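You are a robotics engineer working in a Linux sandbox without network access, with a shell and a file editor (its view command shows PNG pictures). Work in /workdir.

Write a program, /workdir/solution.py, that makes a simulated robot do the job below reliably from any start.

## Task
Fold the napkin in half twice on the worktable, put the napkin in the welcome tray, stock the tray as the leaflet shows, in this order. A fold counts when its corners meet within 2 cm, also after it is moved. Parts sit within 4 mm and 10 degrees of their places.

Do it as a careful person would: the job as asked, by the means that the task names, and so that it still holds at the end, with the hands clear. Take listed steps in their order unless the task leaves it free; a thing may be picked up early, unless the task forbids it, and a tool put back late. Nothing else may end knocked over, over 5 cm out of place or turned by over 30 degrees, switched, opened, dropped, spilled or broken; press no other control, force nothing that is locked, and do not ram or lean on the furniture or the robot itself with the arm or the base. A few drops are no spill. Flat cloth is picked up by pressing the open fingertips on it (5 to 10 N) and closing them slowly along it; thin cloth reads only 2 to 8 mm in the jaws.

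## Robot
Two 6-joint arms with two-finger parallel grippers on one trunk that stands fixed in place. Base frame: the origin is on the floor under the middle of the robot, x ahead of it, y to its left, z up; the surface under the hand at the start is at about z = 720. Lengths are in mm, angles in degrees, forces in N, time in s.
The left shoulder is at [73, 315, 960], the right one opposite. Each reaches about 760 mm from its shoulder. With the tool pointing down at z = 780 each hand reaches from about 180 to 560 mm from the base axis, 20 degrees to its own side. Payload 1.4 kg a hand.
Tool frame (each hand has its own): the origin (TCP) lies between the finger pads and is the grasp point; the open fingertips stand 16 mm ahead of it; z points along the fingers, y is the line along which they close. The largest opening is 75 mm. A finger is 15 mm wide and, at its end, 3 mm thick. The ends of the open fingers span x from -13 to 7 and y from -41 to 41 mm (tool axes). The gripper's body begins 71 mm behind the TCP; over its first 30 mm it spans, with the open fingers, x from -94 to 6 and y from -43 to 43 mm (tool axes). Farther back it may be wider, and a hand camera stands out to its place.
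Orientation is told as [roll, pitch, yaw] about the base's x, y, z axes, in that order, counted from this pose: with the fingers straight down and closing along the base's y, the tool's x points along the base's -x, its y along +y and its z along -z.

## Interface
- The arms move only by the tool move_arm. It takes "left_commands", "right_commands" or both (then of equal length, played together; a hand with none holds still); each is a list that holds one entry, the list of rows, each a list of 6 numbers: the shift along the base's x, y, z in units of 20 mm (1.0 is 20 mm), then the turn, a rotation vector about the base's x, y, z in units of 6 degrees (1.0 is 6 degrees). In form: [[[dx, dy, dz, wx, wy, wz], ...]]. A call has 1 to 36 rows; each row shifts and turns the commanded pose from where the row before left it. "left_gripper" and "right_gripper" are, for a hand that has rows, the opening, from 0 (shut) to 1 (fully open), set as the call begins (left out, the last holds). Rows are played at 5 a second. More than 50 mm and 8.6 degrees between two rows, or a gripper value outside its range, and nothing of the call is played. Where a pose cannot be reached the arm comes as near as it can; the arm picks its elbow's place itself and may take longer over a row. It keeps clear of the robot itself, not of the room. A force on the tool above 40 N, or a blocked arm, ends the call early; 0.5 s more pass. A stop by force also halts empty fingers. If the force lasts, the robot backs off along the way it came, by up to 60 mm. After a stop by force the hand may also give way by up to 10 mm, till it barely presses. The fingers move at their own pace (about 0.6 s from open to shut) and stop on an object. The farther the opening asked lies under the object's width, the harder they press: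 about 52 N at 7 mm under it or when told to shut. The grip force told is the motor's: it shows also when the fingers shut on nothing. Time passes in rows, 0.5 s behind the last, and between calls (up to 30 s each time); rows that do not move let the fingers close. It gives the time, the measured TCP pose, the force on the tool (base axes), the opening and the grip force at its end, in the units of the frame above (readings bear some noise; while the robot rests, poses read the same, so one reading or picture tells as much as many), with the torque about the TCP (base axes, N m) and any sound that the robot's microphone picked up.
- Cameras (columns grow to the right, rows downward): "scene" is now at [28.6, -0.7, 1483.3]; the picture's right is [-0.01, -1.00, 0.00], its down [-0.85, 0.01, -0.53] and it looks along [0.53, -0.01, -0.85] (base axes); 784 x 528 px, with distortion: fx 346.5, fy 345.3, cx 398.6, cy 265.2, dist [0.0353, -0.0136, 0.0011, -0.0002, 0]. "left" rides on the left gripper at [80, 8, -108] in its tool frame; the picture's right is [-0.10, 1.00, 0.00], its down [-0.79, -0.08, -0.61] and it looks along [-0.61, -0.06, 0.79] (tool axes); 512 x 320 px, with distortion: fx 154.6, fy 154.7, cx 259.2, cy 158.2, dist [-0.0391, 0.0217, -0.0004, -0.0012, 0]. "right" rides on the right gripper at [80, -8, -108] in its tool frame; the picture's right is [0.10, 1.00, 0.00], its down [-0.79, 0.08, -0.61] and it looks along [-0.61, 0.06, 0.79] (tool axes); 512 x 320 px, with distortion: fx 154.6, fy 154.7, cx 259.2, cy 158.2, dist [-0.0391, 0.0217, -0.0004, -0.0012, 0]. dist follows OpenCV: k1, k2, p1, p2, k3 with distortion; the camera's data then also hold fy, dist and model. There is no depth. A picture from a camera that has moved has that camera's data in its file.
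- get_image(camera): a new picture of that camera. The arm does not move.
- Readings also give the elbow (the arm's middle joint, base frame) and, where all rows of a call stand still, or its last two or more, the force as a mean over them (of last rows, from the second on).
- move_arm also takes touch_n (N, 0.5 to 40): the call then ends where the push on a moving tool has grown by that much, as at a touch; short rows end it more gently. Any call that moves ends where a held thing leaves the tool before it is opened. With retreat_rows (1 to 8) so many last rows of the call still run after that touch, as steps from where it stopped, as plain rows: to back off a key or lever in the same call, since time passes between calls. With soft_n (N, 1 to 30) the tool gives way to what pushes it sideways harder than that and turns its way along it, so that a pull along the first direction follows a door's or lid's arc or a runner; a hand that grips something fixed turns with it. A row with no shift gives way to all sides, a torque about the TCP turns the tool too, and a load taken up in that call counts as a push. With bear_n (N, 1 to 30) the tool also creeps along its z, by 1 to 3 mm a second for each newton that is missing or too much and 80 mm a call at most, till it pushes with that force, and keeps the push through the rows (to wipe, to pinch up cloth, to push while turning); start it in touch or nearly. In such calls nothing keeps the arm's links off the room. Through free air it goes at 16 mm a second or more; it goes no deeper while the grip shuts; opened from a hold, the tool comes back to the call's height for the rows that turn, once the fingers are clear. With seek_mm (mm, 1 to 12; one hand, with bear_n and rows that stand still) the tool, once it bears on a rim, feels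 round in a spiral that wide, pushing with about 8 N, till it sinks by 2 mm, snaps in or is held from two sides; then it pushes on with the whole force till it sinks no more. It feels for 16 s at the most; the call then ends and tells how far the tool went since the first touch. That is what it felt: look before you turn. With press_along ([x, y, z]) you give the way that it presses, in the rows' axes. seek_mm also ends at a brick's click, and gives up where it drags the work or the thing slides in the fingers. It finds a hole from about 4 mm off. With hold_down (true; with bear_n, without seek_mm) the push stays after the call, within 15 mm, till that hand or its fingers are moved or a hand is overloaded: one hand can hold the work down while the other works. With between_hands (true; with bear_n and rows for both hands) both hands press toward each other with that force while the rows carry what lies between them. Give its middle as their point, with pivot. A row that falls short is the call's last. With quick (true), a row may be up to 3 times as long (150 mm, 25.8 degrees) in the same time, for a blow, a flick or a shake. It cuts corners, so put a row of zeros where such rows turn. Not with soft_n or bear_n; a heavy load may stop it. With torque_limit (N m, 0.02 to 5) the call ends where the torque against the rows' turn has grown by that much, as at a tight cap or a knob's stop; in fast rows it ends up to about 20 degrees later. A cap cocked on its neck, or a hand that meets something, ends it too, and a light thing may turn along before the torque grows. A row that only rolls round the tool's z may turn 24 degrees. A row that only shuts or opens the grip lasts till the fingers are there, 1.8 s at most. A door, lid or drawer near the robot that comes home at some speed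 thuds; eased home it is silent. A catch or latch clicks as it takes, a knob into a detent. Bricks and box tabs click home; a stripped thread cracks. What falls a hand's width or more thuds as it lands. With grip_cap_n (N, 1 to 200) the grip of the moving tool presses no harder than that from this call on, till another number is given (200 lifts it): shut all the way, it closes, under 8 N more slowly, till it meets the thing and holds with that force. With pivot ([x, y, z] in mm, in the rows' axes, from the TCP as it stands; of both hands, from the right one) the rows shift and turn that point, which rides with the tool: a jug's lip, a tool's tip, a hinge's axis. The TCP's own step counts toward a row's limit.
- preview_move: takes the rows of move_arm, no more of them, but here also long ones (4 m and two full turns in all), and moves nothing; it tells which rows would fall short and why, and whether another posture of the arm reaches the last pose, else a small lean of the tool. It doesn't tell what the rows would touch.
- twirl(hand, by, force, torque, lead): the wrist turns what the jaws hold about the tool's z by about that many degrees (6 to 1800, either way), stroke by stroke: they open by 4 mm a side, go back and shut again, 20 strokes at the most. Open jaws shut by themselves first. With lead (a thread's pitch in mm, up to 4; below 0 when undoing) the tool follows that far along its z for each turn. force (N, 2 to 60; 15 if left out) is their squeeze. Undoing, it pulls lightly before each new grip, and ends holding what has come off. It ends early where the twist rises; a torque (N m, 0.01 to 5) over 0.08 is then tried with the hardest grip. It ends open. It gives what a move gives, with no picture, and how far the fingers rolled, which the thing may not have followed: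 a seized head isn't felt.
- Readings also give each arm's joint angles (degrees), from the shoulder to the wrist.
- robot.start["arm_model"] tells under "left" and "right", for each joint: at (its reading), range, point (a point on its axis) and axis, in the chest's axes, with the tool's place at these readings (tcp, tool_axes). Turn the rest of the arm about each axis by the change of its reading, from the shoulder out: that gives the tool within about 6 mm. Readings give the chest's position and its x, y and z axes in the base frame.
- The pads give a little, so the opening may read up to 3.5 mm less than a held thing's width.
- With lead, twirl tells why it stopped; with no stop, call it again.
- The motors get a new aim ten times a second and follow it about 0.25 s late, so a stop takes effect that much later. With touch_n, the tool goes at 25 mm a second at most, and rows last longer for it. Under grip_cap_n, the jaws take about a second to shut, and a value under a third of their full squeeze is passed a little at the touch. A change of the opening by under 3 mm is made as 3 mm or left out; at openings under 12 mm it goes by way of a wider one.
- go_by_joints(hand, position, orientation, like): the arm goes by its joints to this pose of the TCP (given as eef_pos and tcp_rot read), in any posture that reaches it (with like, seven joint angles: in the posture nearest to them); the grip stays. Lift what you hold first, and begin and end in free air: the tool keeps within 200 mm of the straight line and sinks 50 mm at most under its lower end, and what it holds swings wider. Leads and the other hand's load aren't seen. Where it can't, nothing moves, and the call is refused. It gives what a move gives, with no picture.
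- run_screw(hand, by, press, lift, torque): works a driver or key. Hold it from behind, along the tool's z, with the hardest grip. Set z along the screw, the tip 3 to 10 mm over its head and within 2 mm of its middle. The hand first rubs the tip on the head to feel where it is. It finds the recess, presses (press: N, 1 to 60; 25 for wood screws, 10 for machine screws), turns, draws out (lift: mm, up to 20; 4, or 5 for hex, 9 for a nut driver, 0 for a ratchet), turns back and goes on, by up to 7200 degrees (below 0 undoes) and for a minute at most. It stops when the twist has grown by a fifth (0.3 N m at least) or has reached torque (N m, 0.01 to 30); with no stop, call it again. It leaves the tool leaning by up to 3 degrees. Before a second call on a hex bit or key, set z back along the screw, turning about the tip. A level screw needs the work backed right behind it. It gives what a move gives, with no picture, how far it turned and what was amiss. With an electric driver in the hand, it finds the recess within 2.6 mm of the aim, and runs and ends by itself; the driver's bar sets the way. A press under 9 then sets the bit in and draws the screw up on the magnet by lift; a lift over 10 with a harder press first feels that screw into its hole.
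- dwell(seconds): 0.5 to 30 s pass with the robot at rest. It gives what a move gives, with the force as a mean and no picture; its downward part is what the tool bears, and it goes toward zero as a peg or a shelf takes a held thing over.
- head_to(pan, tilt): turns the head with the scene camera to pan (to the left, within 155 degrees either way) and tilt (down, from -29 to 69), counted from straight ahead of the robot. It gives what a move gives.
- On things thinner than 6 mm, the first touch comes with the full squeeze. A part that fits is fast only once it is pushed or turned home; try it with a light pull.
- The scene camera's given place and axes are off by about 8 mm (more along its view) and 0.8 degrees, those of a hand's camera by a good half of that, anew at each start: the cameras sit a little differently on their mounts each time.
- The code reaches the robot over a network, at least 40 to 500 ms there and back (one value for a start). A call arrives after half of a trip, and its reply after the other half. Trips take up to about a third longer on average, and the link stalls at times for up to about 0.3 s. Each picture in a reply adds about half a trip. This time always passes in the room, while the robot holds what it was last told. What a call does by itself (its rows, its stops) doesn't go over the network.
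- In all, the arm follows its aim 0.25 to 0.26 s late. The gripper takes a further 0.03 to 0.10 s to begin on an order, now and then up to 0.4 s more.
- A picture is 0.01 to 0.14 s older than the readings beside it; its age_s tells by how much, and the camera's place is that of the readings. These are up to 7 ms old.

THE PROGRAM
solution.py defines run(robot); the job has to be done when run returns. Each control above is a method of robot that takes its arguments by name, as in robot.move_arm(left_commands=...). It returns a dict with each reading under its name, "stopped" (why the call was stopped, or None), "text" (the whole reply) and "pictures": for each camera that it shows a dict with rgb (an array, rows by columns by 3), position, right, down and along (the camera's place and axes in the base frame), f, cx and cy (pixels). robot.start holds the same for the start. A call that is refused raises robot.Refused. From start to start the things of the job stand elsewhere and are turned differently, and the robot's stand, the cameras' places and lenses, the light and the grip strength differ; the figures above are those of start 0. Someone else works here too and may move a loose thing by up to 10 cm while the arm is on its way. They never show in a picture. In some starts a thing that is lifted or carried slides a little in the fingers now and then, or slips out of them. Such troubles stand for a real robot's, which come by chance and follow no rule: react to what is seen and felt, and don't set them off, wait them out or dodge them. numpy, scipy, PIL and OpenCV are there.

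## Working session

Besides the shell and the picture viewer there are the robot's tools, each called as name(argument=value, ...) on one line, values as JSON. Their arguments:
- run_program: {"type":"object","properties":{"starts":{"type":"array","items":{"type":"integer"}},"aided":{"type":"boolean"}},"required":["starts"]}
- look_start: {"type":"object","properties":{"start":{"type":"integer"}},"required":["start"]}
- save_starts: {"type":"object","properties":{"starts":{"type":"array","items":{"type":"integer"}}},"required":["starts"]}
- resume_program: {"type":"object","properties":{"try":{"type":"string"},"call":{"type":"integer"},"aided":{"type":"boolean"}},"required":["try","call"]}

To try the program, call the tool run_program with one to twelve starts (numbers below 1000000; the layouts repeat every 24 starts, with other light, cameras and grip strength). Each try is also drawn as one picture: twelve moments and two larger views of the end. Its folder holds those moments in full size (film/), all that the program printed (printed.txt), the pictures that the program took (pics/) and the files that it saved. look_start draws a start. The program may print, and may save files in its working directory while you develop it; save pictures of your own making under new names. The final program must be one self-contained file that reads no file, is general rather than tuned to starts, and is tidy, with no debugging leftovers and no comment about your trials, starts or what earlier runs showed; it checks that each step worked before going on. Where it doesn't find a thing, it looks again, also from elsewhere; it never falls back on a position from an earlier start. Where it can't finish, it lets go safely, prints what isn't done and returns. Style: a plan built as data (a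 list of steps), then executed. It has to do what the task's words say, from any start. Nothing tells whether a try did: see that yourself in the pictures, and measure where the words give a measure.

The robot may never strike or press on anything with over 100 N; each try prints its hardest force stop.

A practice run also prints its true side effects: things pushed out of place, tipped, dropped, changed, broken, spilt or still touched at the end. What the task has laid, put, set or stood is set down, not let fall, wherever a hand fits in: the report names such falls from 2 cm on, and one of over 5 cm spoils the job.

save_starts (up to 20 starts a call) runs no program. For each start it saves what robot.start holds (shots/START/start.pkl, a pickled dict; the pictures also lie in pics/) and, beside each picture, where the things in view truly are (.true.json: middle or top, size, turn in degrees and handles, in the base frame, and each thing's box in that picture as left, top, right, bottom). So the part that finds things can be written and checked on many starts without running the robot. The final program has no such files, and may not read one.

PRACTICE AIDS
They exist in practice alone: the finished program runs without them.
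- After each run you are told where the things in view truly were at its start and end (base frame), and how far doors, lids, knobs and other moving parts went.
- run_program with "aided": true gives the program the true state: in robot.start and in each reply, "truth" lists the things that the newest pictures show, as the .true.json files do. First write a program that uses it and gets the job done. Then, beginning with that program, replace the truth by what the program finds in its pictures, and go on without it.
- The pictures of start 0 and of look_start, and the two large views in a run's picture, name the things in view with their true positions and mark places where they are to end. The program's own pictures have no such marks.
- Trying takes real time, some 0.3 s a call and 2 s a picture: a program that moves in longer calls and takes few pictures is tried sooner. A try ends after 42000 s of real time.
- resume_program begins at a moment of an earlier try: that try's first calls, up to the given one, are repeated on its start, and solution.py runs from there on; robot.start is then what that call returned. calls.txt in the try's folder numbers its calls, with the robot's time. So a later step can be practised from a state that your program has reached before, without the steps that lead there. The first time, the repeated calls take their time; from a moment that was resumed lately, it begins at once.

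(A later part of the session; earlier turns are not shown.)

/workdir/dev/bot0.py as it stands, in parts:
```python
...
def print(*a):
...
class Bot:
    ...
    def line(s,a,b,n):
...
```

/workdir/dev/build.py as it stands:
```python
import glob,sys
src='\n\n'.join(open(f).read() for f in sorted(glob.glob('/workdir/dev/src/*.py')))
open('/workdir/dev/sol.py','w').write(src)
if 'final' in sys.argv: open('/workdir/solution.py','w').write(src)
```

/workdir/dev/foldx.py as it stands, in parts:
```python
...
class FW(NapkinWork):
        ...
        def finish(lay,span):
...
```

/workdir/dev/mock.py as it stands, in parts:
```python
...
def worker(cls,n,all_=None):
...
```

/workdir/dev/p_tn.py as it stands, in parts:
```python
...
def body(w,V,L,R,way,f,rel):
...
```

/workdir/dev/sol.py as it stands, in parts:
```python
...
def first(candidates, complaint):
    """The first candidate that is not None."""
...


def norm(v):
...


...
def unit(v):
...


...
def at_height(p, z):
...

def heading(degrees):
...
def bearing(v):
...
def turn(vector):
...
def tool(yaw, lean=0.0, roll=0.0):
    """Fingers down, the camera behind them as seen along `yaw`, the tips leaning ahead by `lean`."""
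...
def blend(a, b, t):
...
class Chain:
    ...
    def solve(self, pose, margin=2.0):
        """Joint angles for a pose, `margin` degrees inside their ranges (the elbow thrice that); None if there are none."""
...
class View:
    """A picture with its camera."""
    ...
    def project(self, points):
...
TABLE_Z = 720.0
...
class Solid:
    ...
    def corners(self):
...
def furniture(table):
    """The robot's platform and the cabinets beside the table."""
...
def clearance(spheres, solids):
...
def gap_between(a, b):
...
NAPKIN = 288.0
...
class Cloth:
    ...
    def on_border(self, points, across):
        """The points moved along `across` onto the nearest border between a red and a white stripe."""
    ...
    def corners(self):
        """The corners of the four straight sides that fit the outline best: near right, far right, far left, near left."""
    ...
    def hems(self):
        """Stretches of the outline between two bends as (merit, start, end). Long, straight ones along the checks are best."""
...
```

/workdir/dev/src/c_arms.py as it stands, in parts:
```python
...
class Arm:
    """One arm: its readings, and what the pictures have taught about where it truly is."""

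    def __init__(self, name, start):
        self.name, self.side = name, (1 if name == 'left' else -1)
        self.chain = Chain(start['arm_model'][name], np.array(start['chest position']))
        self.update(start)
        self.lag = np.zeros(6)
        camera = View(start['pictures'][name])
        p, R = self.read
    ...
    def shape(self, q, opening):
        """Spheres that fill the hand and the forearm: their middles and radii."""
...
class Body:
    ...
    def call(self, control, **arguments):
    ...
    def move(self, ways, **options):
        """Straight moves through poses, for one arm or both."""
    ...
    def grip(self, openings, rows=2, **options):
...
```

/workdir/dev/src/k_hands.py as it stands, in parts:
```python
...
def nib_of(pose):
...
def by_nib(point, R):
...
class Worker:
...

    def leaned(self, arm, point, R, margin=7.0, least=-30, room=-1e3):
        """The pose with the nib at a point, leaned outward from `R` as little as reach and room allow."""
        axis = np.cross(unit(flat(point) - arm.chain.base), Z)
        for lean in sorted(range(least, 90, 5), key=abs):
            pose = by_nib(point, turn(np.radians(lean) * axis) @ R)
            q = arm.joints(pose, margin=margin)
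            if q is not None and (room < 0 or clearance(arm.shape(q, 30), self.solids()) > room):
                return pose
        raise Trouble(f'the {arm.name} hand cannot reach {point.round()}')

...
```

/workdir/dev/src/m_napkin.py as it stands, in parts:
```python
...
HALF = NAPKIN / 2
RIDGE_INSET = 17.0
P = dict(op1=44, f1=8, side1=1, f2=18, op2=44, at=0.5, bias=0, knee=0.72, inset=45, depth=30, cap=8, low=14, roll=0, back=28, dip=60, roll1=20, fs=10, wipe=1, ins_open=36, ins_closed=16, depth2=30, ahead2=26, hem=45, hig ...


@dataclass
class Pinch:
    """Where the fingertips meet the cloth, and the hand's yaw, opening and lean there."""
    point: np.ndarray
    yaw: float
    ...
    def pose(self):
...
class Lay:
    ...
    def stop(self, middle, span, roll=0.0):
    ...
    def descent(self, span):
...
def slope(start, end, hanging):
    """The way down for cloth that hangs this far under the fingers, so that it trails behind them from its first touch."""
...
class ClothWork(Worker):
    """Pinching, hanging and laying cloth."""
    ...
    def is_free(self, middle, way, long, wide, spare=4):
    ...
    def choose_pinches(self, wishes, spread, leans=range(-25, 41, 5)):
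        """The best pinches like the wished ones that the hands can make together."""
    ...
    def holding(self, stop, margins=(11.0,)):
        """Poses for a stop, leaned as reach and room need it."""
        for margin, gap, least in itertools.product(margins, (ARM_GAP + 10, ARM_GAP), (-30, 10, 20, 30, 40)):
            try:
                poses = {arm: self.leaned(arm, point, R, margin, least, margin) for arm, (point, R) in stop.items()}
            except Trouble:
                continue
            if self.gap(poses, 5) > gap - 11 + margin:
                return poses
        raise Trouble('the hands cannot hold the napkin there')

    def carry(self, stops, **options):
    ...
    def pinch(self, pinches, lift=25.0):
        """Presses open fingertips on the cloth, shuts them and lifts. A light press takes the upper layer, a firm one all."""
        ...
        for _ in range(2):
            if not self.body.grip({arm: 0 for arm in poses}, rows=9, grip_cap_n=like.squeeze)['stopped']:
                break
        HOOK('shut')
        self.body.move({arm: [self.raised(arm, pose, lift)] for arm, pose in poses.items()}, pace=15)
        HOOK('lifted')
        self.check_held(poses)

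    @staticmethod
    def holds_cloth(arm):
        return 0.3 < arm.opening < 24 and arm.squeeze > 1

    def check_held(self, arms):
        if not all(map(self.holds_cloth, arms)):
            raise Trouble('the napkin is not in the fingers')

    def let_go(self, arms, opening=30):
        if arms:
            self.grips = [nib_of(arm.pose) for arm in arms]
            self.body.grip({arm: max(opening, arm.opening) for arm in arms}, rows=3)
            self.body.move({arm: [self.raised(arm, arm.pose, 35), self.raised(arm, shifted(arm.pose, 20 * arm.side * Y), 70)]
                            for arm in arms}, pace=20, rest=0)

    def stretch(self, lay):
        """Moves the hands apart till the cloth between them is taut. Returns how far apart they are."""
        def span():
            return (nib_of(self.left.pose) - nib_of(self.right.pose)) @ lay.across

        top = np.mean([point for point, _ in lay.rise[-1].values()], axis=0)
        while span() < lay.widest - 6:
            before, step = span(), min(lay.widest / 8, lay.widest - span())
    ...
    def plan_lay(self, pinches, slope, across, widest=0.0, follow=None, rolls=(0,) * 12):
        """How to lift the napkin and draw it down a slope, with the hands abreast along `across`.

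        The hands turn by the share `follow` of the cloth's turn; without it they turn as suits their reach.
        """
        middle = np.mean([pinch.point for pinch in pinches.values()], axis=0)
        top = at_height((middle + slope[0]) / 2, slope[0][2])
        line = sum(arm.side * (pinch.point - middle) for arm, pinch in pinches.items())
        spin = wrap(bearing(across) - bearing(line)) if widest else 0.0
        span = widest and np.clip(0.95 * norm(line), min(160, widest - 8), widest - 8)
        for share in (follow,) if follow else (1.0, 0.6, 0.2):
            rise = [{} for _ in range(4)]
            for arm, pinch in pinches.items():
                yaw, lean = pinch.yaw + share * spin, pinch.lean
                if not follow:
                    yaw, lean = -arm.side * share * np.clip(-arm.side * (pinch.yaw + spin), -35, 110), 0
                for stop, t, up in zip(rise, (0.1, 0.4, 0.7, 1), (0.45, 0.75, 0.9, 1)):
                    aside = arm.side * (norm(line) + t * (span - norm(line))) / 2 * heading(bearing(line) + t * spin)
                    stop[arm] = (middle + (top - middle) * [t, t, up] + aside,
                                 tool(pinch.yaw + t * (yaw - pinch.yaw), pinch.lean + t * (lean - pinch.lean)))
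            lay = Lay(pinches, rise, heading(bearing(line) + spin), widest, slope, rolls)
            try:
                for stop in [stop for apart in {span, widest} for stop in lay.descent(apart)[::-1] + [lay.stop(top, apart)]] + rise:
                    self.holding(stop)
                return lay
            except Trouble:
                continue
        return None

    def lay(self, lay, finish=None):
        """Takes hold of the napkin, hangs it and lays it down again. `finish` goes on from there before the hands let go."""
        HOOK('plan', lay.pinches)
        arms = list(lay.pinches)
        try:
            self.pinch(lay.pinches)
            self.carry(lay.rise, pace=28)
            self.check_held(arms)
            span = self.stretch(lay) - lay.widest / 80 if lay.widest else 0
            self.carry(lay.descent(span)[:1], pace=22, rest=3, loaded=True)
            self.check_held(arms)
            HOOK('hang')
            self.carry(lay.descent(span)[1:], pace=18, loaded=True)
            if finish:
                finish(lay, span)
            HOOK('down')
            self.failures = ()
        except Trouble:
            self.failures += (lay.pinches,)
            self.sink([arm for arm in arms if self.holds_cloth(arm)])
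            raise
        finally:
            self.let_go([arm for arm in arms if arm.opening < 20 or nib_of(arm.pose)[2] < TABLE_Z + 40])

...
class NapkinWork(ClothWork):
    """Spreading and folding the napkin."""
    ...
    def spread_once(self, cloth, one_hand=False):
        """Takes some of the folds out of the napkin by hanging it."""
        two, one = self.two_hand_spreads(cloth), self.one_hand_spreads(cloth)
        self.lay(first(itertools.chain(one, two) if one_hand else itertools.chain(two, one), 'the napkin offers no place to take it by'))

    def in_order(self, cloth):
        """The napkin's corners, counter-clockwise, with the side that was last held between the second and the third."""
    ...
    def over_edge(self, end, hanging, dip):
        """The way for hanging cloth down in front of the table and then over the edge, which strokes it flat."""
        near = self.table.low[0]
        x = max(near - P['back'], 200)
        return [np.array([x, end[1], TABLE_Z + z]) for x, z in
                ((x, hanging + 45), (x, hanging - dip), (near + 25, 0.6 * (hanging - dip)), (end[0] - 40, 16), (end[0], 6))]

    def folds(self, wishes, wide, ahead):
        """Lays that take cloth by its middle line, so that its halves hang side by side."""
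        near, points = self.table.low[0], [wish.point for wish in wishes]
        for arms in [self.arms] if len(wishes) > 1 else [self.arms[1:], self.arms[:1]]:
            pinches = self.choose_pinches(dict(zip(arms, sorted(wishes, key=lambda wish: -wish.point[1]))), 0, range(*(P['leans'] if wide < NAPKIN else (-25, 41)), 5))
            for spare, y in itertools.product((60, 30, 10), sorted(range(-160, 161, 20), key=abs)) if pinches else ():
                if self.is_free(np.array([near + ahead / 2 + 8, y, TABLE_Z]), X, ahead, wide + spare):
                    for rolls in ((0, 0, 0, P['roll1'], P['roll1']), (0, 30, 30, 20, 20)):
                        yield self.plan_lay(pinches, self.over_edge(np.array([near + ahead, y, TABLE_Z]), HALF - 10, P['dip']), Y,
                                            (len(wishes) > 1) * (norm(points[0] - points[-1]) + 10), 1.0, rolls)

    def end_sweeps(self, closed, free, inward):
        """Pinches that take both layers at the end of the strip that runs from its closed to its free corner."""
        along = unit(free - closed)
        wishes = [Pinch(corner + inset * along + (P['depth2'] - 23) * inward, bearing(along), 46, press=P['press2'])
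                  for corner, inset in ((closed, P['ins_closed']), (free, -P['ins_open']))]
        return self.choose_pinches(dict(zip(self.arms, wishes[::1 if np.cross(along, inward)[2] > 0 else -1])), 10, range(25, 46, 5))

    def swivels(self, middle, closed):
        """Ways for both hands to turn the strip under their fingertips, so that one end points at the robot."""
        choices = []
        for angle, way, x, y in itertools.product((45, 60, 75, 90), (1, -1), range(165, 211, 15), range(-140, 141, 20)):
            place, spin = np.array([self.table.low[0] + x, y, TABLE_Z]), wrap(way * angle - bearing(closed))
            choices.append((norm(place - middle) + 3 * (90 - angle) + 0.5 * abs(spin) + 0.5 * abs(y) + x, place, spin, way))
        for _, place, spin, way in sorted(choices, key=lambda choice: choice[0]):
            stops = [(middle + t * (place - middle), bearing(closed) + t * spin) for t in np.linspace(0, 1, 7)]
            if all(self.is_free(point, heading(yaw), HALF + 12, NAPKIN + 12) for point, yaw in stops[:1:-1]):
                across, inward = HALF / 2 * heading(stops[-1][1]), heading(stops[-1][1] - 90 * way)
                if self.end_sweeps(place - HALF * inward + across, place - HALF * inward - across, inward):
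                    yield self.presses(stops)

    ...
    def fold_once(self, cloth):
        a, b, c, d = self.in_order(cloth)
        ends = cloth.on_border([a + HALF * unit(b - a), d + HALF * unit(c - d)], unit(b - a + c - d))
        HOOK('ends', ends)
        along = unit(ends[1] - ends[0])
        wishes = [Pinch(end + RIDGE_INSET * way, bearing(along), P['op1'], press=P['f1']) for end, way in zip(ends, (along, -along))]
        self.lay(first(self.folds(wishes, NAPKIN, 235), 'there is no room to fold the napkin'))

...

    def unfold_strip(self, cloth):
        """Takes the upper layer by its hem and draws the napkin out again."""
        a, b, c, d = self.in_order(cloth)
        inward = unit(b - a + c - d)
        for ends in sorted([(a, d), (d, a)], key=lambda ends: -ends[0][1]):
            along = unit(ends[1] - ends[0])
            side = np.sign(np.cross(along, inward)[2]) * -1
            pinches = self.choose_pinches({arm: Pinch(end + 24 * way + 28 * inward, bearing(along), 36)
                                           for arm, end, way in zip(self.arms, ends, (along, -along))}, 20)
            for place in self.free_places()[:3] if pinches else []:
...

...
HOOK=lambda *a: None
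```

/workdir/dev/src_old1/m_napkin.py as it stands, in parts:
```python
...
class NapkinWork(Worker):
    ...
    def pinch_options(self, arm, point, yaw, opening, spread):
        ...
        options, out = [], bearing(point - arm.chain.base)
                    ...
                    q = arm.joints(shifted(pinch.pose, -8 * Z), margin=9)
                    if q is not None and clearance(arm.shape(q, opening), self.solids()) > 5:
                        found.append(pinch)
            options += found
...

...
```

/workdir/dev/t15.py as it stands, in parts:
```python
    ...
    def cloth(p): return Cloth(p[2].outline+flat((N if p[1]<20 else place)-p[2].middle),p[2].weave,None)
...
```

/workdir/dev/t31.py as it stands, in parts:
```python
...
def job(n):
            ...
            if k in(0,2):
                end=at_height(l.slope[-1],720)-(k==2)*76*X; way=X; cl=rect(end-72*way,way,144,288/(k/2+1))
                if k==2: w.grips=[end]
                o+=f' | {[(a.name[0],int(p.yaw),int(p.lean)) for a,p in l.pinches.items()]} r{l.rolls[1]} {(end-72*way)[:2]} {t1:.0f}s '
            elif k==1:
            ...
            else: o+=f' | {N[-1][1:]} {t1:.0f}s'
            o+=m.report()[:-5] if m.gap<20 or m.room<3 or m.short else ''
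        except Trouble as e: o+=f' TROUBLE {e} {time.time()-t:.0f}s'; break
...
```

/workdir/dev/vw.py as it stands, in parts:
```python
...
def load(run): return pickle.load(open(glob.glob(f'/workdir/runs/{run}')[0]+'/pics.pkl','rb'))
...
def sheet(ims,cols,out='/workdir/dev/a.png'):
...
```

View /workdir/dev/a.png

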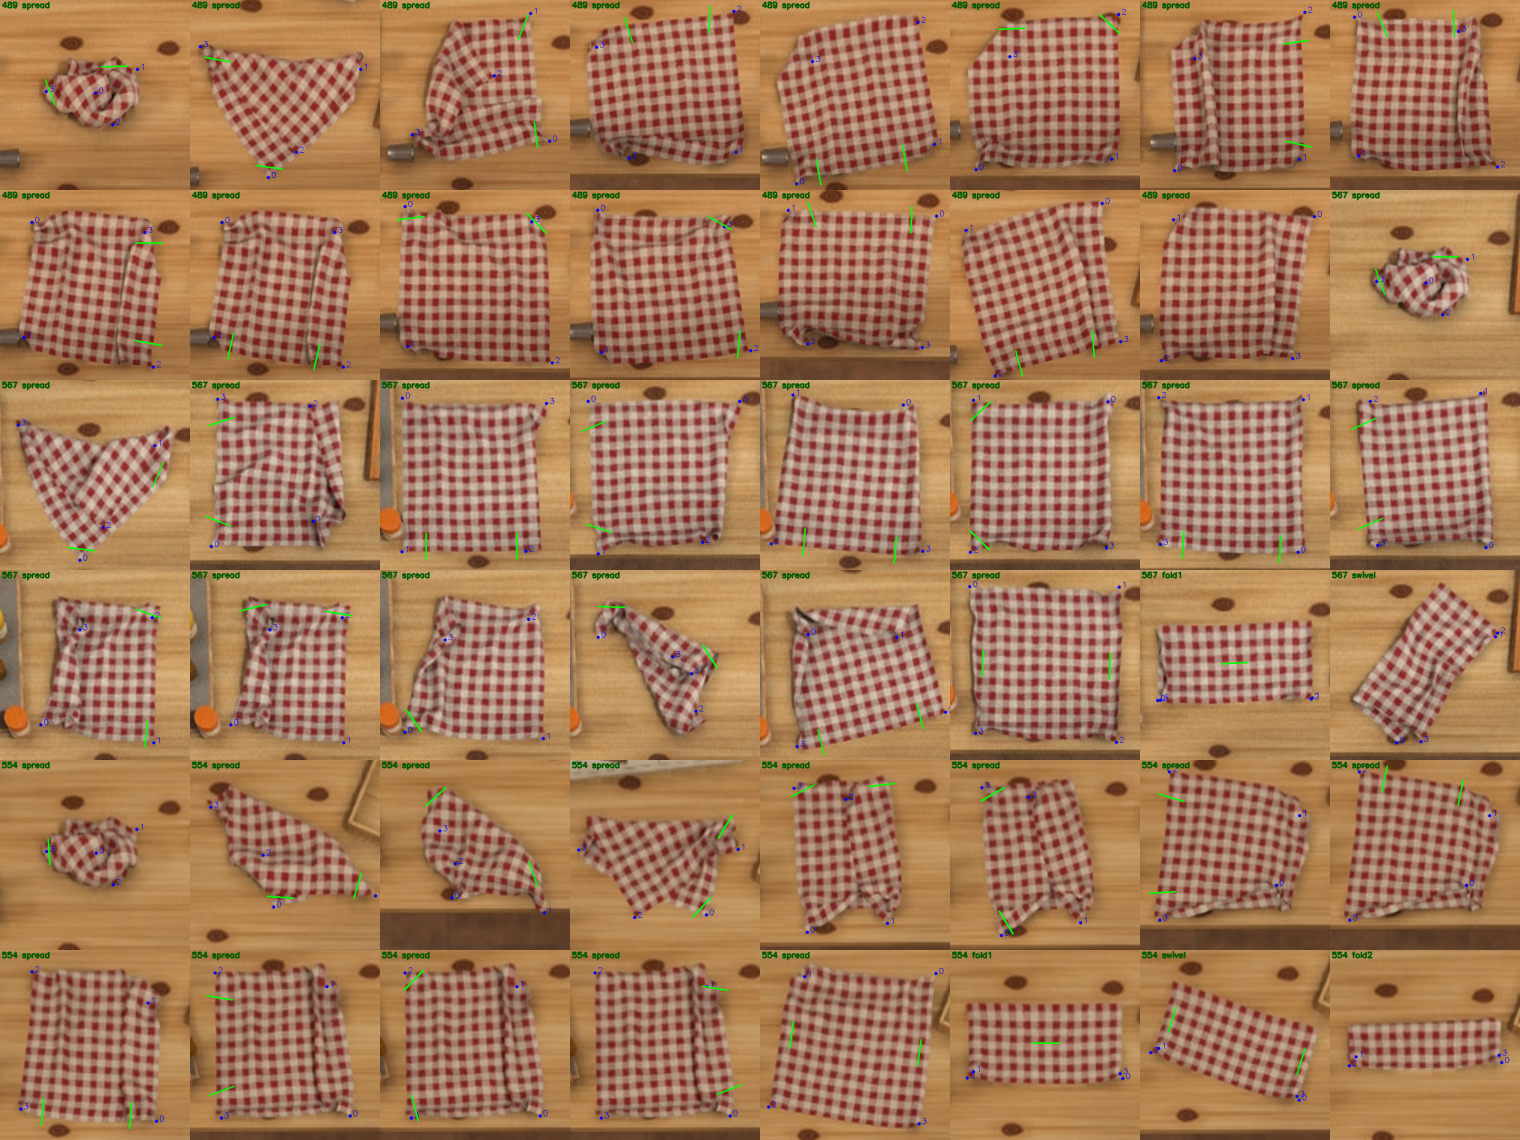

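```bash
cd /workdir/dev; python - <<'EOF'
s=open('src/m_napkin.py').read()
def cut(a,b,new=''):
    global s
    i=s.index(a); j=s.index(b,i); s=s[:i]+new+s[j:]
def rep(a,b):
    global s
    assert s.count(a)==1,(a,s.count(a)); s=s.replace(a,b)
cut("P = dict(","\n\n\n@dataclass","P = dict(op1=44, f1=8, knee=0.72, inset=0, depth=30, cap=8, low=14, back=28, dip=60, roll1=20, roll2=20, ahead2=210, fs=10, wipe=1, reach=95, insf=16, insc=18, opf=72, opc=72, ff=20, fc=16, shake=0, unpinch=0)")
cut("    def end_sweeps","    def swivels")
cut("    @staticmethod\n    def way_back","    def unfold_strip",'''    @staticmethod
    def across_strip(closed, free):
        """Pinches that raise both layers of the strip between a point of its closed edge and one of its hems."""
        across = unit(free - closed)
        return [Pinch(closed + P['insc'] * across, bearing(across), P['opc'], press=P['fc']),
                Pinch(free - P['insf'] * across, bearing(across), P['opf'], press=P['ff'])]

    def fold_again(self, cloth):
        a, b, c, d = self.in_order(cloth)
        closed, free = cloth.on_border([(b + c) / 2, (a + d) / 2], unit(c - b + d - a))
        HOOK('note', ('snap', [round(norm(p - q), 1) for p, q in zip((closed, free), [(b + c) / 2, (a + d) / 2])]))
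        pinches = self.abreast(self.across_strip(closed, free), range(20, 46, 5))
        self.lay(first(self.folds(pinches, HALF, P['ahead2'], P['roll2']), 'there is no room to fold the napkin again'))

''')
cut("    def folds(self","    def swivels",'''    def abreast(self, wishes, leans):
        return self.choose_pinches(dict(zip(self.arms, sorted(wishes, key=lambda wish: -wish.point[1]))), 0, leans)

    def folds(self, pinches, wide, ahead, roll):
        """Lays that take cloth by its middle line, so that its halves hang side by side."""
        near = self.table.low[0]
        for dip, spare, y in itertools.product((P['dip'], 30, -15), (60, 30, 10), sorted(range(-160, 161, 20), key=abs)) if pinches else ():
            if self.is_free(np.array([near + ahead / 2 + 8, y, TABLE_Z]), X, ahead, wide + spare):
                widest = norm(pinches[self.left].point - pinches[self.right].point) + 10
                for rolls in ((0, 0, 0, roll, roll), (30, 35, 30, roll, roll), (30, 35, 30, 20, 20)):
                    yield self.plan_lay(pinches, self.over_edge(np.array([near + ahead, y, TABLE_Z]), HALF - 10, dip), Y, widest, 1.0, rolls)

''')
cut("                across, inward = HALF / 2 * heading(stops[-1][1])","                    yield self.presses",'''                across = HALF / 2 * heading(stops[-1][1])
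                if self.abreast(self.across_strip(place + across, place - across), range(20, 46, 5)):
''')
rep("self.lay(first(self.folds(wishes, NAPKIN, 235), 'there is no room to fold the napkin'))","self.lay(first(self.folds(self.abreast(wishes, range(-25, 41, 5)), NAPKIN, 235, P['roll1']), 'there is no room to fold the napkin'))")
rep("x = max(near - P['back'], 200)","x = max(near - P['back'], 192)")
cut("    def lay(self, lay, finish=None)","        HOOK('plan', lay.pinches)",'''    def shake(self, lay, span):
        """Shakes the hanging napkin, which opens its folded corners."""
        middle = at_height([self.table.low[0] + 120, lay.slope[0][1]], lay.slope[0][2] + 20)
        try:
            for way in (-1, 1):
                self.holding(lay.stop(middle + way * 75 * X, span), (5.0,))
        except Trouble:
            HOOK('note', 'no shake')
            return
        self.carry([lay.stop(middle, span)], pace=28, loaded=True, rest=3)
        HOOK('before')
        steps = {1: [50, -100, 100, -100, 100, -100, 50, 0], 2: [-70, 0, 140, 0, -140, 0, 140, -140, 70, 0]}[P['shake']]
        aims = {arm: arm.q + arm.lag for arm in lay.pinches}
        reply = self.body.call('move_arm', quick=True, **{arm.name + '_commands': [[[step / 20, 0, 0, 0, 0, 0] for step in steps]] for arm in aims})
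        for arm, aim in aims.items():
            arm.lag = np.zeros(6) if reply['stopped'] or 'out of reach' in reply['text'] else aim - arm.q
        HOOK('after')

    def smooth_out(self, pinches):
        """Opens the fingers while they press on the table, which flattens what they have pinched up."""
        poses = {arm: self.leaned(arm, at_height(nib_of(arm.pose), TABLE_Z - 2), arm.pose[1], 4.0) for arm in pinches}
        self.body.move({arm: [pose] for arm, pose in poses.items()}, pace=8, rest=2, push={arm: -6 * Z for arm in poses}, pressing=True)
        self.body.grip({arm: pinch.opening for arm, pinch in pinches.items()}, rows=3)

    def lay(self, lay, spreading=False):
        """Takes hold of the napkin, hangs it and lays it down again."""
''')
rep("            self.carry(lay.descent(span)[:1], pace=22","            if spreading and P['shake']:\n                self.shake(lay, span)\n            self.carry(lay.descent(span)[:1], pace=22")
rep("            if finish:\n                finish(lay, span)\n","            if spreading and P['unpinch']:\n                self.smooth_out(lay.pinches)\n")
rep("'the napkin offers no place to take it by'))","'the napkin offers no place to take it by'), True)")
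open('src/m_napkin.py','w').write(s)
s=open('t31.py').read()
rep("end=at_height(l.slope[-1],720)-(k==2)*76*X","end=at_height(l.slope[-1],720)")
rep("r{l.rolls[1]} ","r{l.rolls[1]},{l.rolls[-1]} dip{854-l.slope[1][2]:.0f} ")
rep("m.gap<20","m.gap<14")
open('t31.py','w').write(s)
EOF
python build.py; P="dict(roll2=40,ahead2=185)" timeout 560 python t31.py 0 1 2 4 7 8 12 14 16 17 19 23 2>&1 | cut -c1-420
```

```text
0 near 260 c [428.  46.] | [(l -87 5) (r 92 5)] r35,20 dip60 [423.  40.] 0s  | sw 60 l0,30 [455.  60.] 5s  | [(l -120 35) (r 59 35)] r35,20 dip60 [373.   0.] 1s  | (-14 1.0 20 -26) 0s
1 near 260 c [428. -58.] | [(l -93 5) (r 86 5)] r35,20 dip60 [423. -40.] 0s  | sw -60 l30,0 [455. -60.] 4s gap 23 [mot m1 array([ 426.   18. 1069.]) approach:1232 travel:1070 go_over:1083 follow:678] room 1 (left cam vs 14@[369. 155. 759.] nib [468.  45. 677.] in [swivel move]) j3 45 short 0 | [(l -60 30) (r 119 40)] r35,20 dip60 [373. -40.] 1s  | (-90 1.0 20 -89) 0s
2 near 310 c [478.  76.] | [(l -86 0) (r 92 5)] r0,20 dip60 [473.  60.] 0s  | sw 60 l0,30 [475.  60.] 1s  | [(l -120 35) (r 59 35)] r0,40 dip60 [423. 140.] 3s gap 32 [finger finger array([442. 108. 925.]) approach:1232 travel:1070 go_over:1083 follow:678] room -7 (left cam vs 14@[394. 359. 759.] nib [405. 199. 748.] in [fold_again lay carry move]) j3 42 short 0  | (-22 1.0 20 -33) 0s
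4 near 310 c [478. -52.] | [(l -86 0) (r 92 5)] r0,20 dip60 [473. -40.] 0s  | sw -60 l30,0 [475. -40.] 1s  | [(l -60 35) (r 119 35)] r35,20 dip60 [423.  40.] 1s  | (-24 1.0 20 -36) 0s
7 near 310 c [ 478. -176.] TROUBLE there is no room to fold the napkin 3s
8 near 260 c [ 428. -112.] | [(l -87 5) (r 92 5)] r35,20 dip60 [423. -80.] 0s  | sw -60 l30,0 [ 425. -100.] 2s  | [(l -59 40) (r 119 30)] r35,20 dip60 [ 373. -120.] 2s gap 32  room -14 (left cam vs 9@[313. 124. 753.] nib [371. -27. 698.] in [fold_again lay pinch move]) j3 34 short 0  | (-109 1.0 20 -105) 0s
12 near 310 c [478. 124.] TROUBLE there is no room to fold the napkin 1s
14 near 210 c [378.  16.] TROUBLE there is no room to fold the napkin 10s
16 near 210 c [378.   0.] TROUBLE there is no room to fold the napkin 18s
17 near 260 c [428.  92.] | [(l -92 5) (r 86 5)] r35,20 dip60 [423. 100.] 1s  | sw 60 l0,30 [425. 100.] 1s  | [(l -120 30) (r 59 40)] r35,20 dip60 [373.  40.] 1s  | (-92 1.0 20 -89) 0s
19 near 310 c [478. -22.] TROUBLE there is no room to fold the napkin 0s
23 near 260 c [428. -12.] | [(l -93 5) (r 86 5)] r35,20 dip60 [423.   0.] 0s  | sw -60 l30,0 [ 425. -100.] 9s  | [(l -59 40) (r 120 30)] r35,20 dip60 [373. -20.] 1s  | (-14 1.0 20 -24) 1s
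```

```bash
cd /workdir/dev; cat > t65.py <<'EOF'
from vw import *
import json
ims=[]
for n in sys.argv[1:]:
    s=pickle.load(open(f'/workdir/shots/{n}/start.pkl','rb')); v=View(s['pictures']['scene'])
    x,y=np.meshgrid(np.arange(800,150,-2.5),np.arange(600,-700,-2.5),indexing='ij'); uv=v.project(np.stack([x,y,x*0+722],-1))
    im=cv2.remap(v.rgb,uv[...,0].astype('f4'),uv[...,1].astype('f4'),cv2.INTER_CUBIC)
    for yy in range(-600,600,100): cv2.line(im,(int((600-yy)/2.5),250),(int((600-yy)/2.5),260 if yy else 240),(255,255,0),1)
    cv2.putText(im,n,(5,20),0,.7,(255,255,0),2); ims.append(im)
sheet(ims,3)
EOF
python t65.py 6 7 11 12 13 19 14 16 17
```

```text
(no output)
```

View /workdir/dev/a.png

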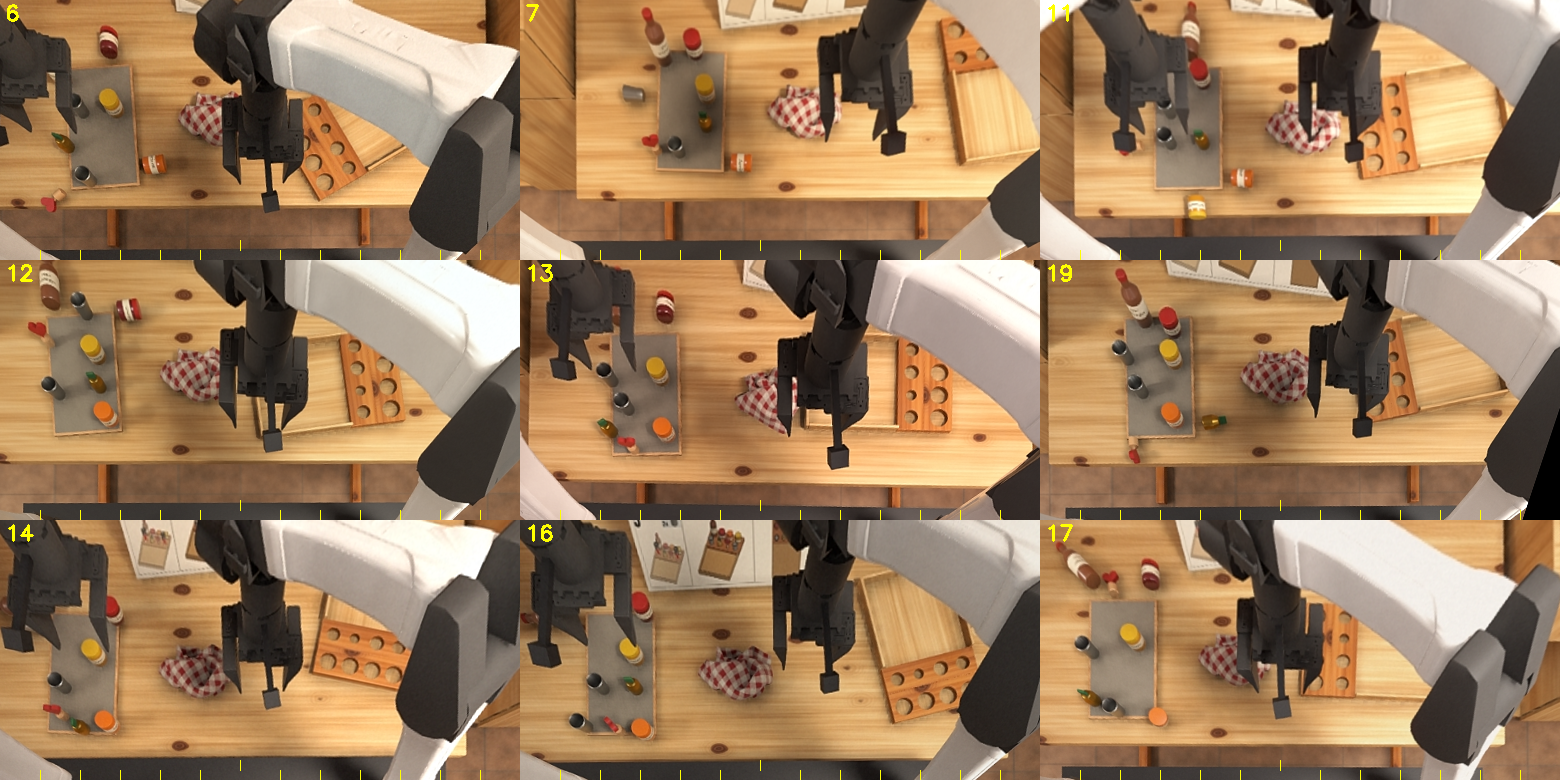

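```bash
cd /workdir/dev; python - <<'EOF'
s=open('src/m_napkin.py').read()
def cut(a,b,new=''):
    global s
    i=s.index(a); j=s.index(b,i); s=s[:i]+new+s[j:]
def rep(a,b):
    global s
    assert s.count(a)==1,(a,s.count(a)); s=s.replace(a,b)
cut("    def folds(self","    def swivels",'''    def lanes(self, wide, long):
        """Middles of free lanes from the table's near edge: roomy ones near the robot's middle first."""
        x, found = self.table.low[0] + long / 2 + 8, []
        for spare, y in itertools.product((60, 30, 10, -10), sorted(range(-220, 221, 5), key=abs)):
            if all(abs(y - other) >= 20 for other in found) and self.is_free(np.array([x, y, TABLE_Z]), X, long, wide + spare):
                found.append(y)
        return found

    def folds(self, pinches, wide, ahead, roll):
        """Lays that take cloth by its middle line, so that its halves hang side by side."""
        for dip, y in itertools.product((P['dip'], 30, -15), self.lanes(wide, ahead)) if pinches else ():
            way = self.over_edge(np.array([self.table.low[0] + ahead, y, TABLE_Z]), HALF - 10, dip)
            widest = norm(pinches[self.left].point - pinches[self.right].point) + 10
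            for rolls in ((0, 0, 0, roll, roll), (30, 35, 30, roll, roll), (30, 35, 30, 20, 20)):
                yield self.plan_lay(pinches, way, Y, widest, 1.0, rolls)

''')
rep("self.lay(first(self.folds(self.abreast(wishes, range(-25, 41, 5)), NAPKIN, 235, P['roll1']), 'there is no room to fold the napkin'))",
"""lays = (self.folds(self.abreast(wishes, range(least, 41, 5)), NAPKIN, 235, P['roll1']) for least in (20, 30, -25))
        self.lay(first(itertools.chain.from_iterable(lays), 'there is no room to fold the napkin'))""")
rep("""                for stop in [stop for apart in {span, widest} for stop in lay.descent(apart)[::-1] + [lay.stop(top, apart)]] + rise:
                    self.holding(stop)
""","""                for stop in [stop for apart in {span, widest} for stop in lay.descent(apart)[::-1] + [lay.stop(top, apart)]] + rise:
                    self.holding(stop)
                for a, b in itertools.pairwise(lay.descent(span)):
                    self.holding({arm: blend(a[arm], b[arm], 0.5) for arm in a}, (7.0,))
""")
open('src/m_napkin.py','w').write(s)
EOF
python build.py; P="dict(roll2=40,ahead2=185)" timeout 560 python t31.py 0 2 12 13 14 16 17 3 5 9 10 15 2>&1 | cut -c1-420
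```

```text
0 near 260 c [428.  46.] | [(l -87 5) (r 92 5)] r35,20 dip60 [423.  35.] 1s  | sw 60 l0,30 [440.  80.] 5s  | [(l -120 35) (r 59 35)] r35,20 dip60 [373.   0.] 1s  | (-14 1.0 20 -26) 0s
2 near 310 c [478.  76.] | [(l -86 0) (r 92 5)] r0,20 dip60 [473.  60.] 8s  | sw 60 l0,30 [475.  60.] 1s  | [(l -120 35) (r 59 35)] r0,40 dip60 [423. 140.] 3s gap 32 [finger finger array([442. 108. 925.]) approach:1232 travel:1070 go_over:1083 follow:678] room -7 (left cam vs 14@[394. 359. 759.] nib [405. 199. 748.] in [fold_again lay carry move]) j3 42 short 0  | (-22 1.0 20 -33) 0s
12 near 310 c [478. 124.] | [(l -87 20) (r 93 20)] r0,20 dip60 [473. 145.] 1s gap 109  room -1 (left finger vs 9@[397. 311. 753.] nib [407. 275. 752.] in [fold_once lay carry move]) j3 33 short 0 | sw -90 l20,20 [475. 100.] 0s  | [(l -90 30) (r 90 40)] r35,20 dip60 [423.  80.] 1s  | (-83 1.0 20 -81) 0s
13 near 260 c [428.  40.] | [(l -93 5) (r 86 5)] r35,20 dip60 [423.  45.] 2s  TROUBLE there is no room to turn the napkin 1s
14 near 210 c [378.  16.] TROUBLE there is no room to fold the napkin 14s
16 near 210 c [378.   0.] TROUBLE there is no room to fold the napkin 14s
17 near 260 c [428.  92.] | [(l -92 20) (r 86 20)] r0,20 dip60 [423.  95.] 1s  | sw 60 l0,30 [425. 100.] 1s  | [(l -120 30) (r 59 40)] r35,20 dip60 [373.  40.] 1s  | (-92 1.0 20 -89) 0s
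3 near 260 c [428.   0.] | [(l -92 20) (r 86 20)] r0,20 dip60 [423.   0.] 1s  | sw -60 l30,0 [ 425. -100.] 9s  | [(l -59 40) (r 120 30)] r35,40 dip60 [373.   0.] 1s gap 32  room 2 (left cam vs 9@[351. 200. 740.] nib [355.  59. 748.] in [fold_again lay carry move]) j3 43 short 0  | (-56 1.0 20 -59) 0s
5 near 260 c [428.  34.] | [(l -93 5) (r 86 5)] r35,20 dip60 [423.  10.] 1s  | sw 60 l0,30 [425. 100.] 6s  | [(l -120 30) (r 59 40)] r35,40 dip60 [373.   0.] 1s  | (-90 1.0 20 -85) 0s
9 near 310 c [ 478. -128.] TROUBLE there is no room to fold the napkin 5s
10 near 310 c [478. -16.] | [(l -87 20) (r 93 20)] r0,20 dip60 [473. -80.] 1s  | sw 75 l10,20 [475. -80.] 1s  | [(l -104 35) (r 75 35)] r35,20 dip60 [423. -20.] 1s  | (-97 1.0 20 -92) 0s
15 near 310 c [478. -44.] | [(l -92 0) (r 86 5)] r0,20 dip60 [473. -45.] 1s  | sw -60 l30,0 [475. -80.] 3s  | [(l -60 40) (r 119 30)] r35,20 dip60 [423. -80.] 2s gap 32 [finger finger array([416. -71. 922.]) approach:1232 travel:1070 go_over:1083 follow:678] room 2 (left cam vs 9@[382. 152. 753.] nib [426. -15. 708.] in [fold_again lay pinch move]) j3 37 short 0  | (-94 1.0 20 -91) 1s
```

```bash
cd /workdir/dev; cat > t66.py <<'EOF'
from t31 import *
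w,m=worker(NapkinWork,16); free(w)
for half,leans in((127,(5,20,30)),(55,(35,40))):
  for lean in leans:
    for roll in(0,20,35,50):
      o=f'half {half} lean {lean} roll {roll}: '
      for x,z in((200,899),(200,794),(200,824),(235,764),(232,794)):
        S=[];r=''
        for a in w.arms:
            pose=by_nib(np.array([x,a.side*half,z*1.]),turn(np.radians(roll)*Y)@tool(-90*a.side,lean)); q=a.chain.solve(pose,-30)
            if q is None: r='noik'; break
            mg=np.degrees(np.minimum(q-a.chain.low,a.chain.high-q)); mg[2]=np.degrees(q[2]-a.chain.low[2])/3; S.append(a.shape(q,5))
        o+=r or f'[J{mg.argmin()+1} {mg.min():.0f} room {clearance(S[0],furniture(w.table)):.0f} gap {gap_between(*S):.0f}] '
      print(o)
EOF
python t66.py
```

```text
half 127 lean 5 roll 0: [J4 31 room 26 gap 1] [J3 45 room -10 gap 1] [J3 44 room -0 gap 1] [J3 44 room 4 gap 10] [J3 44 room 12 gap 9] 
half 127 lean 5 roll 20: [J4 19 room 27 gap 18] [J3 41 room 7 gap 18] [J4 36 room 7 gap 18] [J3 39 room 40 gap 26] [J3 39 room 39 gap 26] 
half 127 lean 5 roll 35: [J4 8 room 27 gap 34] [J4 29 room 8 gap 34] [J4 23 room 8 gap 34] [J4 29 room 43 gap 42] [J4 24 room 40 gap 41] 
half 127 lean 5 roll 50: [J4 -5 room 26 gap 40] [J4 14 room 8 gap 40] [J4 9 room 8 gap 40] [J4 11 room 43 gap 43] [J4 8 room 40 gap 42] 
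half 127 lean 20 roll 0: [J4 40 room 26 gap 112] [J3 49 room -10 gap 112] [J3 48 room -0 gap 112] [J3 48 room 4 gap 122] [J3 47 room 11 gap 121] 
half 127 lean 20 roll 20: [J4 27 room 27 gap 122] [J3 44 room 7 gap 122] [J3 43 room 7 gap 122] [J3 42 room 40 gap 122] [J3 42 room 39 gap 122] 
half 127 lean 20 roll 35: [J4 15 room 27 gap 122] [J4 38 room 8 gap 122] [J4 31 room 8 gap 122] [J3 37 room 43 gap 122] [J4 33 room 40 gap 122] 
half 127 lean 20 roll 50: [J4 2 room 26 gap 122] [J4 21 room 8 gap 122] [J4 16 room 8 gap 122] [J4 19 room 43 gap 122] [J4 15 room 40 gap 122] 
half 127 lean 30 roll 0: [J4 45 room 26 gap 158] [J3 52 room -10 gap 158] [J3 50 room -1 gap 158] [J3 50 room 4 gap 158] [J3 50 room 7 gap 158] 
half 127 lean 30 roll 20: [J4 31 room 27 gap 158] [J3 46 room 7 gap 158] [J3 45 room 7 gap 158] [J3 44 room 38 gap 158] [J3 44 room 39 gap 158] 
half 127 lean 30 roll 35: [J4 19 room 27 gap 158] [J3 42 room 8 gap 158] [J4 37 room 8 gap 158] [J3 39 room 43 gap 158] [J4 38 room 40 gap 158] 
half 127 lean 30 roll 50: [J4 6 room 26 gap 158] [J4 27 room 8 gap 158] [J4 21 room 8 gap 158] [J4 24 room 43 gap 158] [J4 20 room 40 gap 158] 
half 55 lean 35 roll 0: [J3 45 room 26 gap 32] [J3 50 room -10 gap 32] [J3 49 room -3 gap 32] [J3 48 room 4 gap 32] [J3 48 room 5 gap 32] 
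half 55 lean 35 roll 20: [J3 41 room 27 gap 32] [J3 45 room 7 gap 32] [J3 44 room 7 gap 32] [J3 43 room 37 gap 32] [J3 43 room 36 gap 32] 
half 55 lean 35 roll 35: [J4 33 room 27 gap 32] [J5 40 room 8 gap 32] [J5 40 room 8 gap 32] [J3 38 room 43 gap 32] [J3 38 room 40 gap 32] 
half 55 lean 35 roll 50: [J4 18 room 26 gap 32] [J5 32 room 8 gap 32] [J5 32 room 8 gap 32] [J3 33 room 43 gap 32] [J4 31 room 40 gap 32] 
half 55 lean 40 roll 0: [J3 46 room 26 gap 52] [J3 51 room -10 gap 52] [J3 50 room -7 gap 52] [J3 50 room 4 gap 52] [J3 49 room 3 gap 52] 
half 55 lean 40 roll 20: [J3 42 room 27 gap 52] [J3 47 room 4 gap 52] [J3 46 room 8 gap 52] [J3 44 room 35 gap 52] [J3 44 room 34 gap 52] 
half 55 lean 40 roll 35: [J5 37 room 27 gap 52] [J5 37 room 8 gap 52] [J5 37 room 8 gap 52] [J5 37 room 43 gap 52] [J5 37 room 40 gap 52] 
half 55 lean 40 roll 50: [J4 24 room 26 gap 52] [J5 29 room 9 gap 52] [J5 29 room 9 gap 52] [J5 30 room 44 gap 52] [J5 30 room 41 gap 52] 
```

```bash
cd /workdir/dev; sed -i "s/x = max(near - P\['back'\], 192)/x = max(near - P['back'], 204)/; s/for least in (20, 30, -25))/for least in (10, 20, -25))/" src/m_napkin.py; python build.py; cat > t67.py <<'EOF'
from t31 import *
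import collections
n=int(sys.argv[1]); why=collections.Counter(); _h=ClothWork.holding
def holding(s,stop,margins=(11.0,)):
    try: return _h(s,stop,margins)
    except Trouble:
        r=[]
        for a,(p,R) in stop.items():
            try: s.leaned(a,p,R,margins[0])
            except Trouble: r.append(a.name+' ik'); continue
            try: s.leaned(a,p,R,margins[0],room=margins[0])
            except Trouble: r.append(a.name+' room')
        why[(tuple(r),tuple(np.round(p[[0,2]])))]+=1; raise
ClothWork.holding=holding
_a=NapkinWork.abreast
def ab(s,*a):
    r=_a(s,*a); why['abreast',bool(r)]+=1; return r
NapkinWork.abreast=ab
_l=NapkinWork.lanes
def ln(s,*a):
    r=_l(s,*a); why['lanes',tuple(r)]+=1; return r
NapkinWork.lanes=ln
print(job(n)); print(why.most_common(8))
EOF
for n in 9 13 14 16; do python t67.py $n 2>&1 | sed 's/np.float64//g' | cut -c1-600; done
```

```text
9 near 310 c [ 478. -128.] TROUBLE there is no room to fold the napkin 10s
[((('left room',), ((545.0), (726.0))), 90), ((('right room',), ((505.0), (736.0))), 18), (('abreast', True), 3), (('lanes', (-125, -145, -105, -165)), 3)]
13 near 260 c [428.  40.] | [(l -93 10) (r 86 10)] r35,20 dip60 [423.  45.] 1s  TROUBLE there is no room to turn the napkin 1s
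[(('abreast', True), 1), (('lanes', (45,)), 1), (((), ((232.0), (794.0))), 1)]
14 near 210 c [378.  16.] TROUBLE there is no room to fold the napkin 18s
[((('left room', 'right room'), ((204.0), (869.0))), 80), ((('left room', 'right room'), ((204.0), (824.0))), 73), ((('left room', 'right room'), ((204.0), (794.0))), 70), (((), ((235.0), (764.0))), 20), (((), ((235.0), (782.0))), 17), (((), ((235.0), (809.0))), 10), (('abreast', True), 3), (('lanes', (0, 20, 40, 60, 80, 100, -20, 120, -40, 140)), 3)]
16 near 210 c [378.   0.] TROUBLE there is no room to fold the napkin 28s
[((('left room', 'right room'), ((204.0), (869.0))), 104), ((('left room', 'right room'), ((204.0), (824.0))), 95), ((('left room', 'right room'), ((204.0), (794.0))), 91), ((('right room',), ((445.0), (726.0))), 27), (((), ((235.0), (764.0))), 26), (((), ((235.0), (782.0))), 22), (((), ((235.0), (809.0))), 13), (('abreast', True), 3)]
```

```bash
cd /workdir/dev; python - <<'EOF'
s=open('src/m_napkin.py').read()
def rep(a,b):
    global s
    assert s.count(a)==1,(a,s.count(a)); s=s.replace(a,b)
rep("self.leaned(arm, point, R, margin, least, margin) for arm","self.leaned(arm, point, R, margin, least, margin, 8.0) for arm")
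rep("""        for dip, y in itertools.product((P['dip'], 30, -15), self.lanes(wide, ahead)) if pinches else ():
            way = self.over_edge(np.array([self.table.low[0] + ahead, y, TABLE_Z]), HALF - 10, dip)""",
"""        for dip, y, far in itertools.product((P['dip'], -15), self.lanes(wide, ahead), (ahead, 175)) if pinches else ():
            way = self.over_edge(np.array([self.table.low[0] + far, y, TABLE_Z]), HALF - 10, dip)""")
rep("""        for _, place, spin, way in sorted(choices, key=lambda choice: choice[0]):
            stops""","""        for spare, (_, place, spin, way) in itertools.product((12, -10, -30), sorted(choices, key=lambda choice: choice[0])):
            stops""")
rep("HALF + 12, NAPKIN + 12)","HALF + spare, NAPKIN + spare)")
open('src/m_napkin.py','w').write(s)
s=open('src/k_hands.py').read()
rep("least=-30, room=-1e3):","least=-30, room=-1e3, opening=30.0):"); rep("arm.shape(q, 30)","arm.shape(q, opening)")
open('src/k_hands.py','w').write(s)
EOF
python build.py; for n in 9 13 14 16; do P="dict(roll2=40,ahead2=185)" python t67.py $n 2>&1 | sed 's/np.float64//g' | cut -c1-500; done
```

```text
9 near 310 c [ 478. -128.] | [(l -93 10) (r 87 10)] r0,20 dip60 [ 413. -125.] 1s  | sw 90 l20,20 [ 475. -140.] 0s gap 9 [mot fore array([ 396. -166. 1073.]) travel:1070 go_over:1079 move:684 follow:678] room 26  j3 30 short 0 | [(l -90 40) (r 90 30)] r35,20 dip60 [ 413. -110.] 2s  | (-106 1.0 20 -101) 1s
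[(('abreast', True), 8), ((('left room',), ((495.0), (726.0))), 7), ((('left room',), ((485.0), (726.0))), 6), ((('left room',), ((545.0), (726.0))), 3), ((('left room', 'right room'), ((495.0), (726.0))), 2), ((('left room', 'right room'), ((485.0), (726.0))), 2), (('lanes', (-125, -145, -105, -165)), 1), (('lanes', (-70, -90, -110, -130, -150, -170, -190, -210, -45)), 1)]
13 near 260 c [428.  40.] | [(l -93 10) (r 86 10)] r0,20 dip60 [423.  45.] 1s  | sw 60 l0,30 [455.  60.] 6s  | [(l -120 35) (r 59 35)] r35,20 dip60 [363.   0.] 1s gap 32  room -7 (left cam vs 10@[495. 243. 753.] nib [452. 125. 669.] in [fold_again lay]) j3 59 short 0  | (-90 1.0 20 -81) 0s
[(('abreast', True), 78), (('abreast', False), 41), ((('left room', 'right room'), ((445.0), (726.0))), 2), ((('left room', 'right room'), ((435.0), (726.0))), 2), (('lanes', (45,)), 1), (('lanes', (0, 20, 40, 60, 80, 100, -20, 120)), 1), ((('left room',), ((445.0), (726.0))), 1)]
14 near 210 c [378.  16.] | [(l -87 20) (r 93 20)] r35,20 dip60 [373.   0.] 9s  | sw 60 l0,30 [390. 140.] 13s  TROUBLE there is no room to fold the napkin again 17s
[(('abreast', True), 333), ((('left room', 'right room'), ((204.0), (869.0))), 116), ((('left room', 'right room'), ((204.0), (794.0))), 75), (((), ((235.0), (764.0))), 36), ((('right room',), ((395.0), (726.0))), 36), ((('right room',), ((385.0), (726.0))), 36), (('abreast', False), 15), (((), ((395.0), (726.0))), 12)]
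16 near 210 c [378.   0.] | [(l -87 20) (r 92 20)] r35,20 dip60 [373.   0.] 14s  | sw -60 l30,0 [ 390. -140.] 14s  TROUBLE there is no room to fold the napkin again 18s
[(('abreast', True), 375), ((('left room', 'right room'), ((204.0), (869.0))), 164), ((('left room', 'right room'), ((204.0), (794.0))), 109), (((), ((235.0), (764.0))), 56), ((('left room',), ((395.0), (726.0))), 40), ((('left room',), ((385.0), (726.0))), 40), (('abreast', False), 38), (('lanes', (0, -20, 20, -40, 40, -60, 60, -80, -100, -120, 80, -140, 100, -160)), 2)]
```

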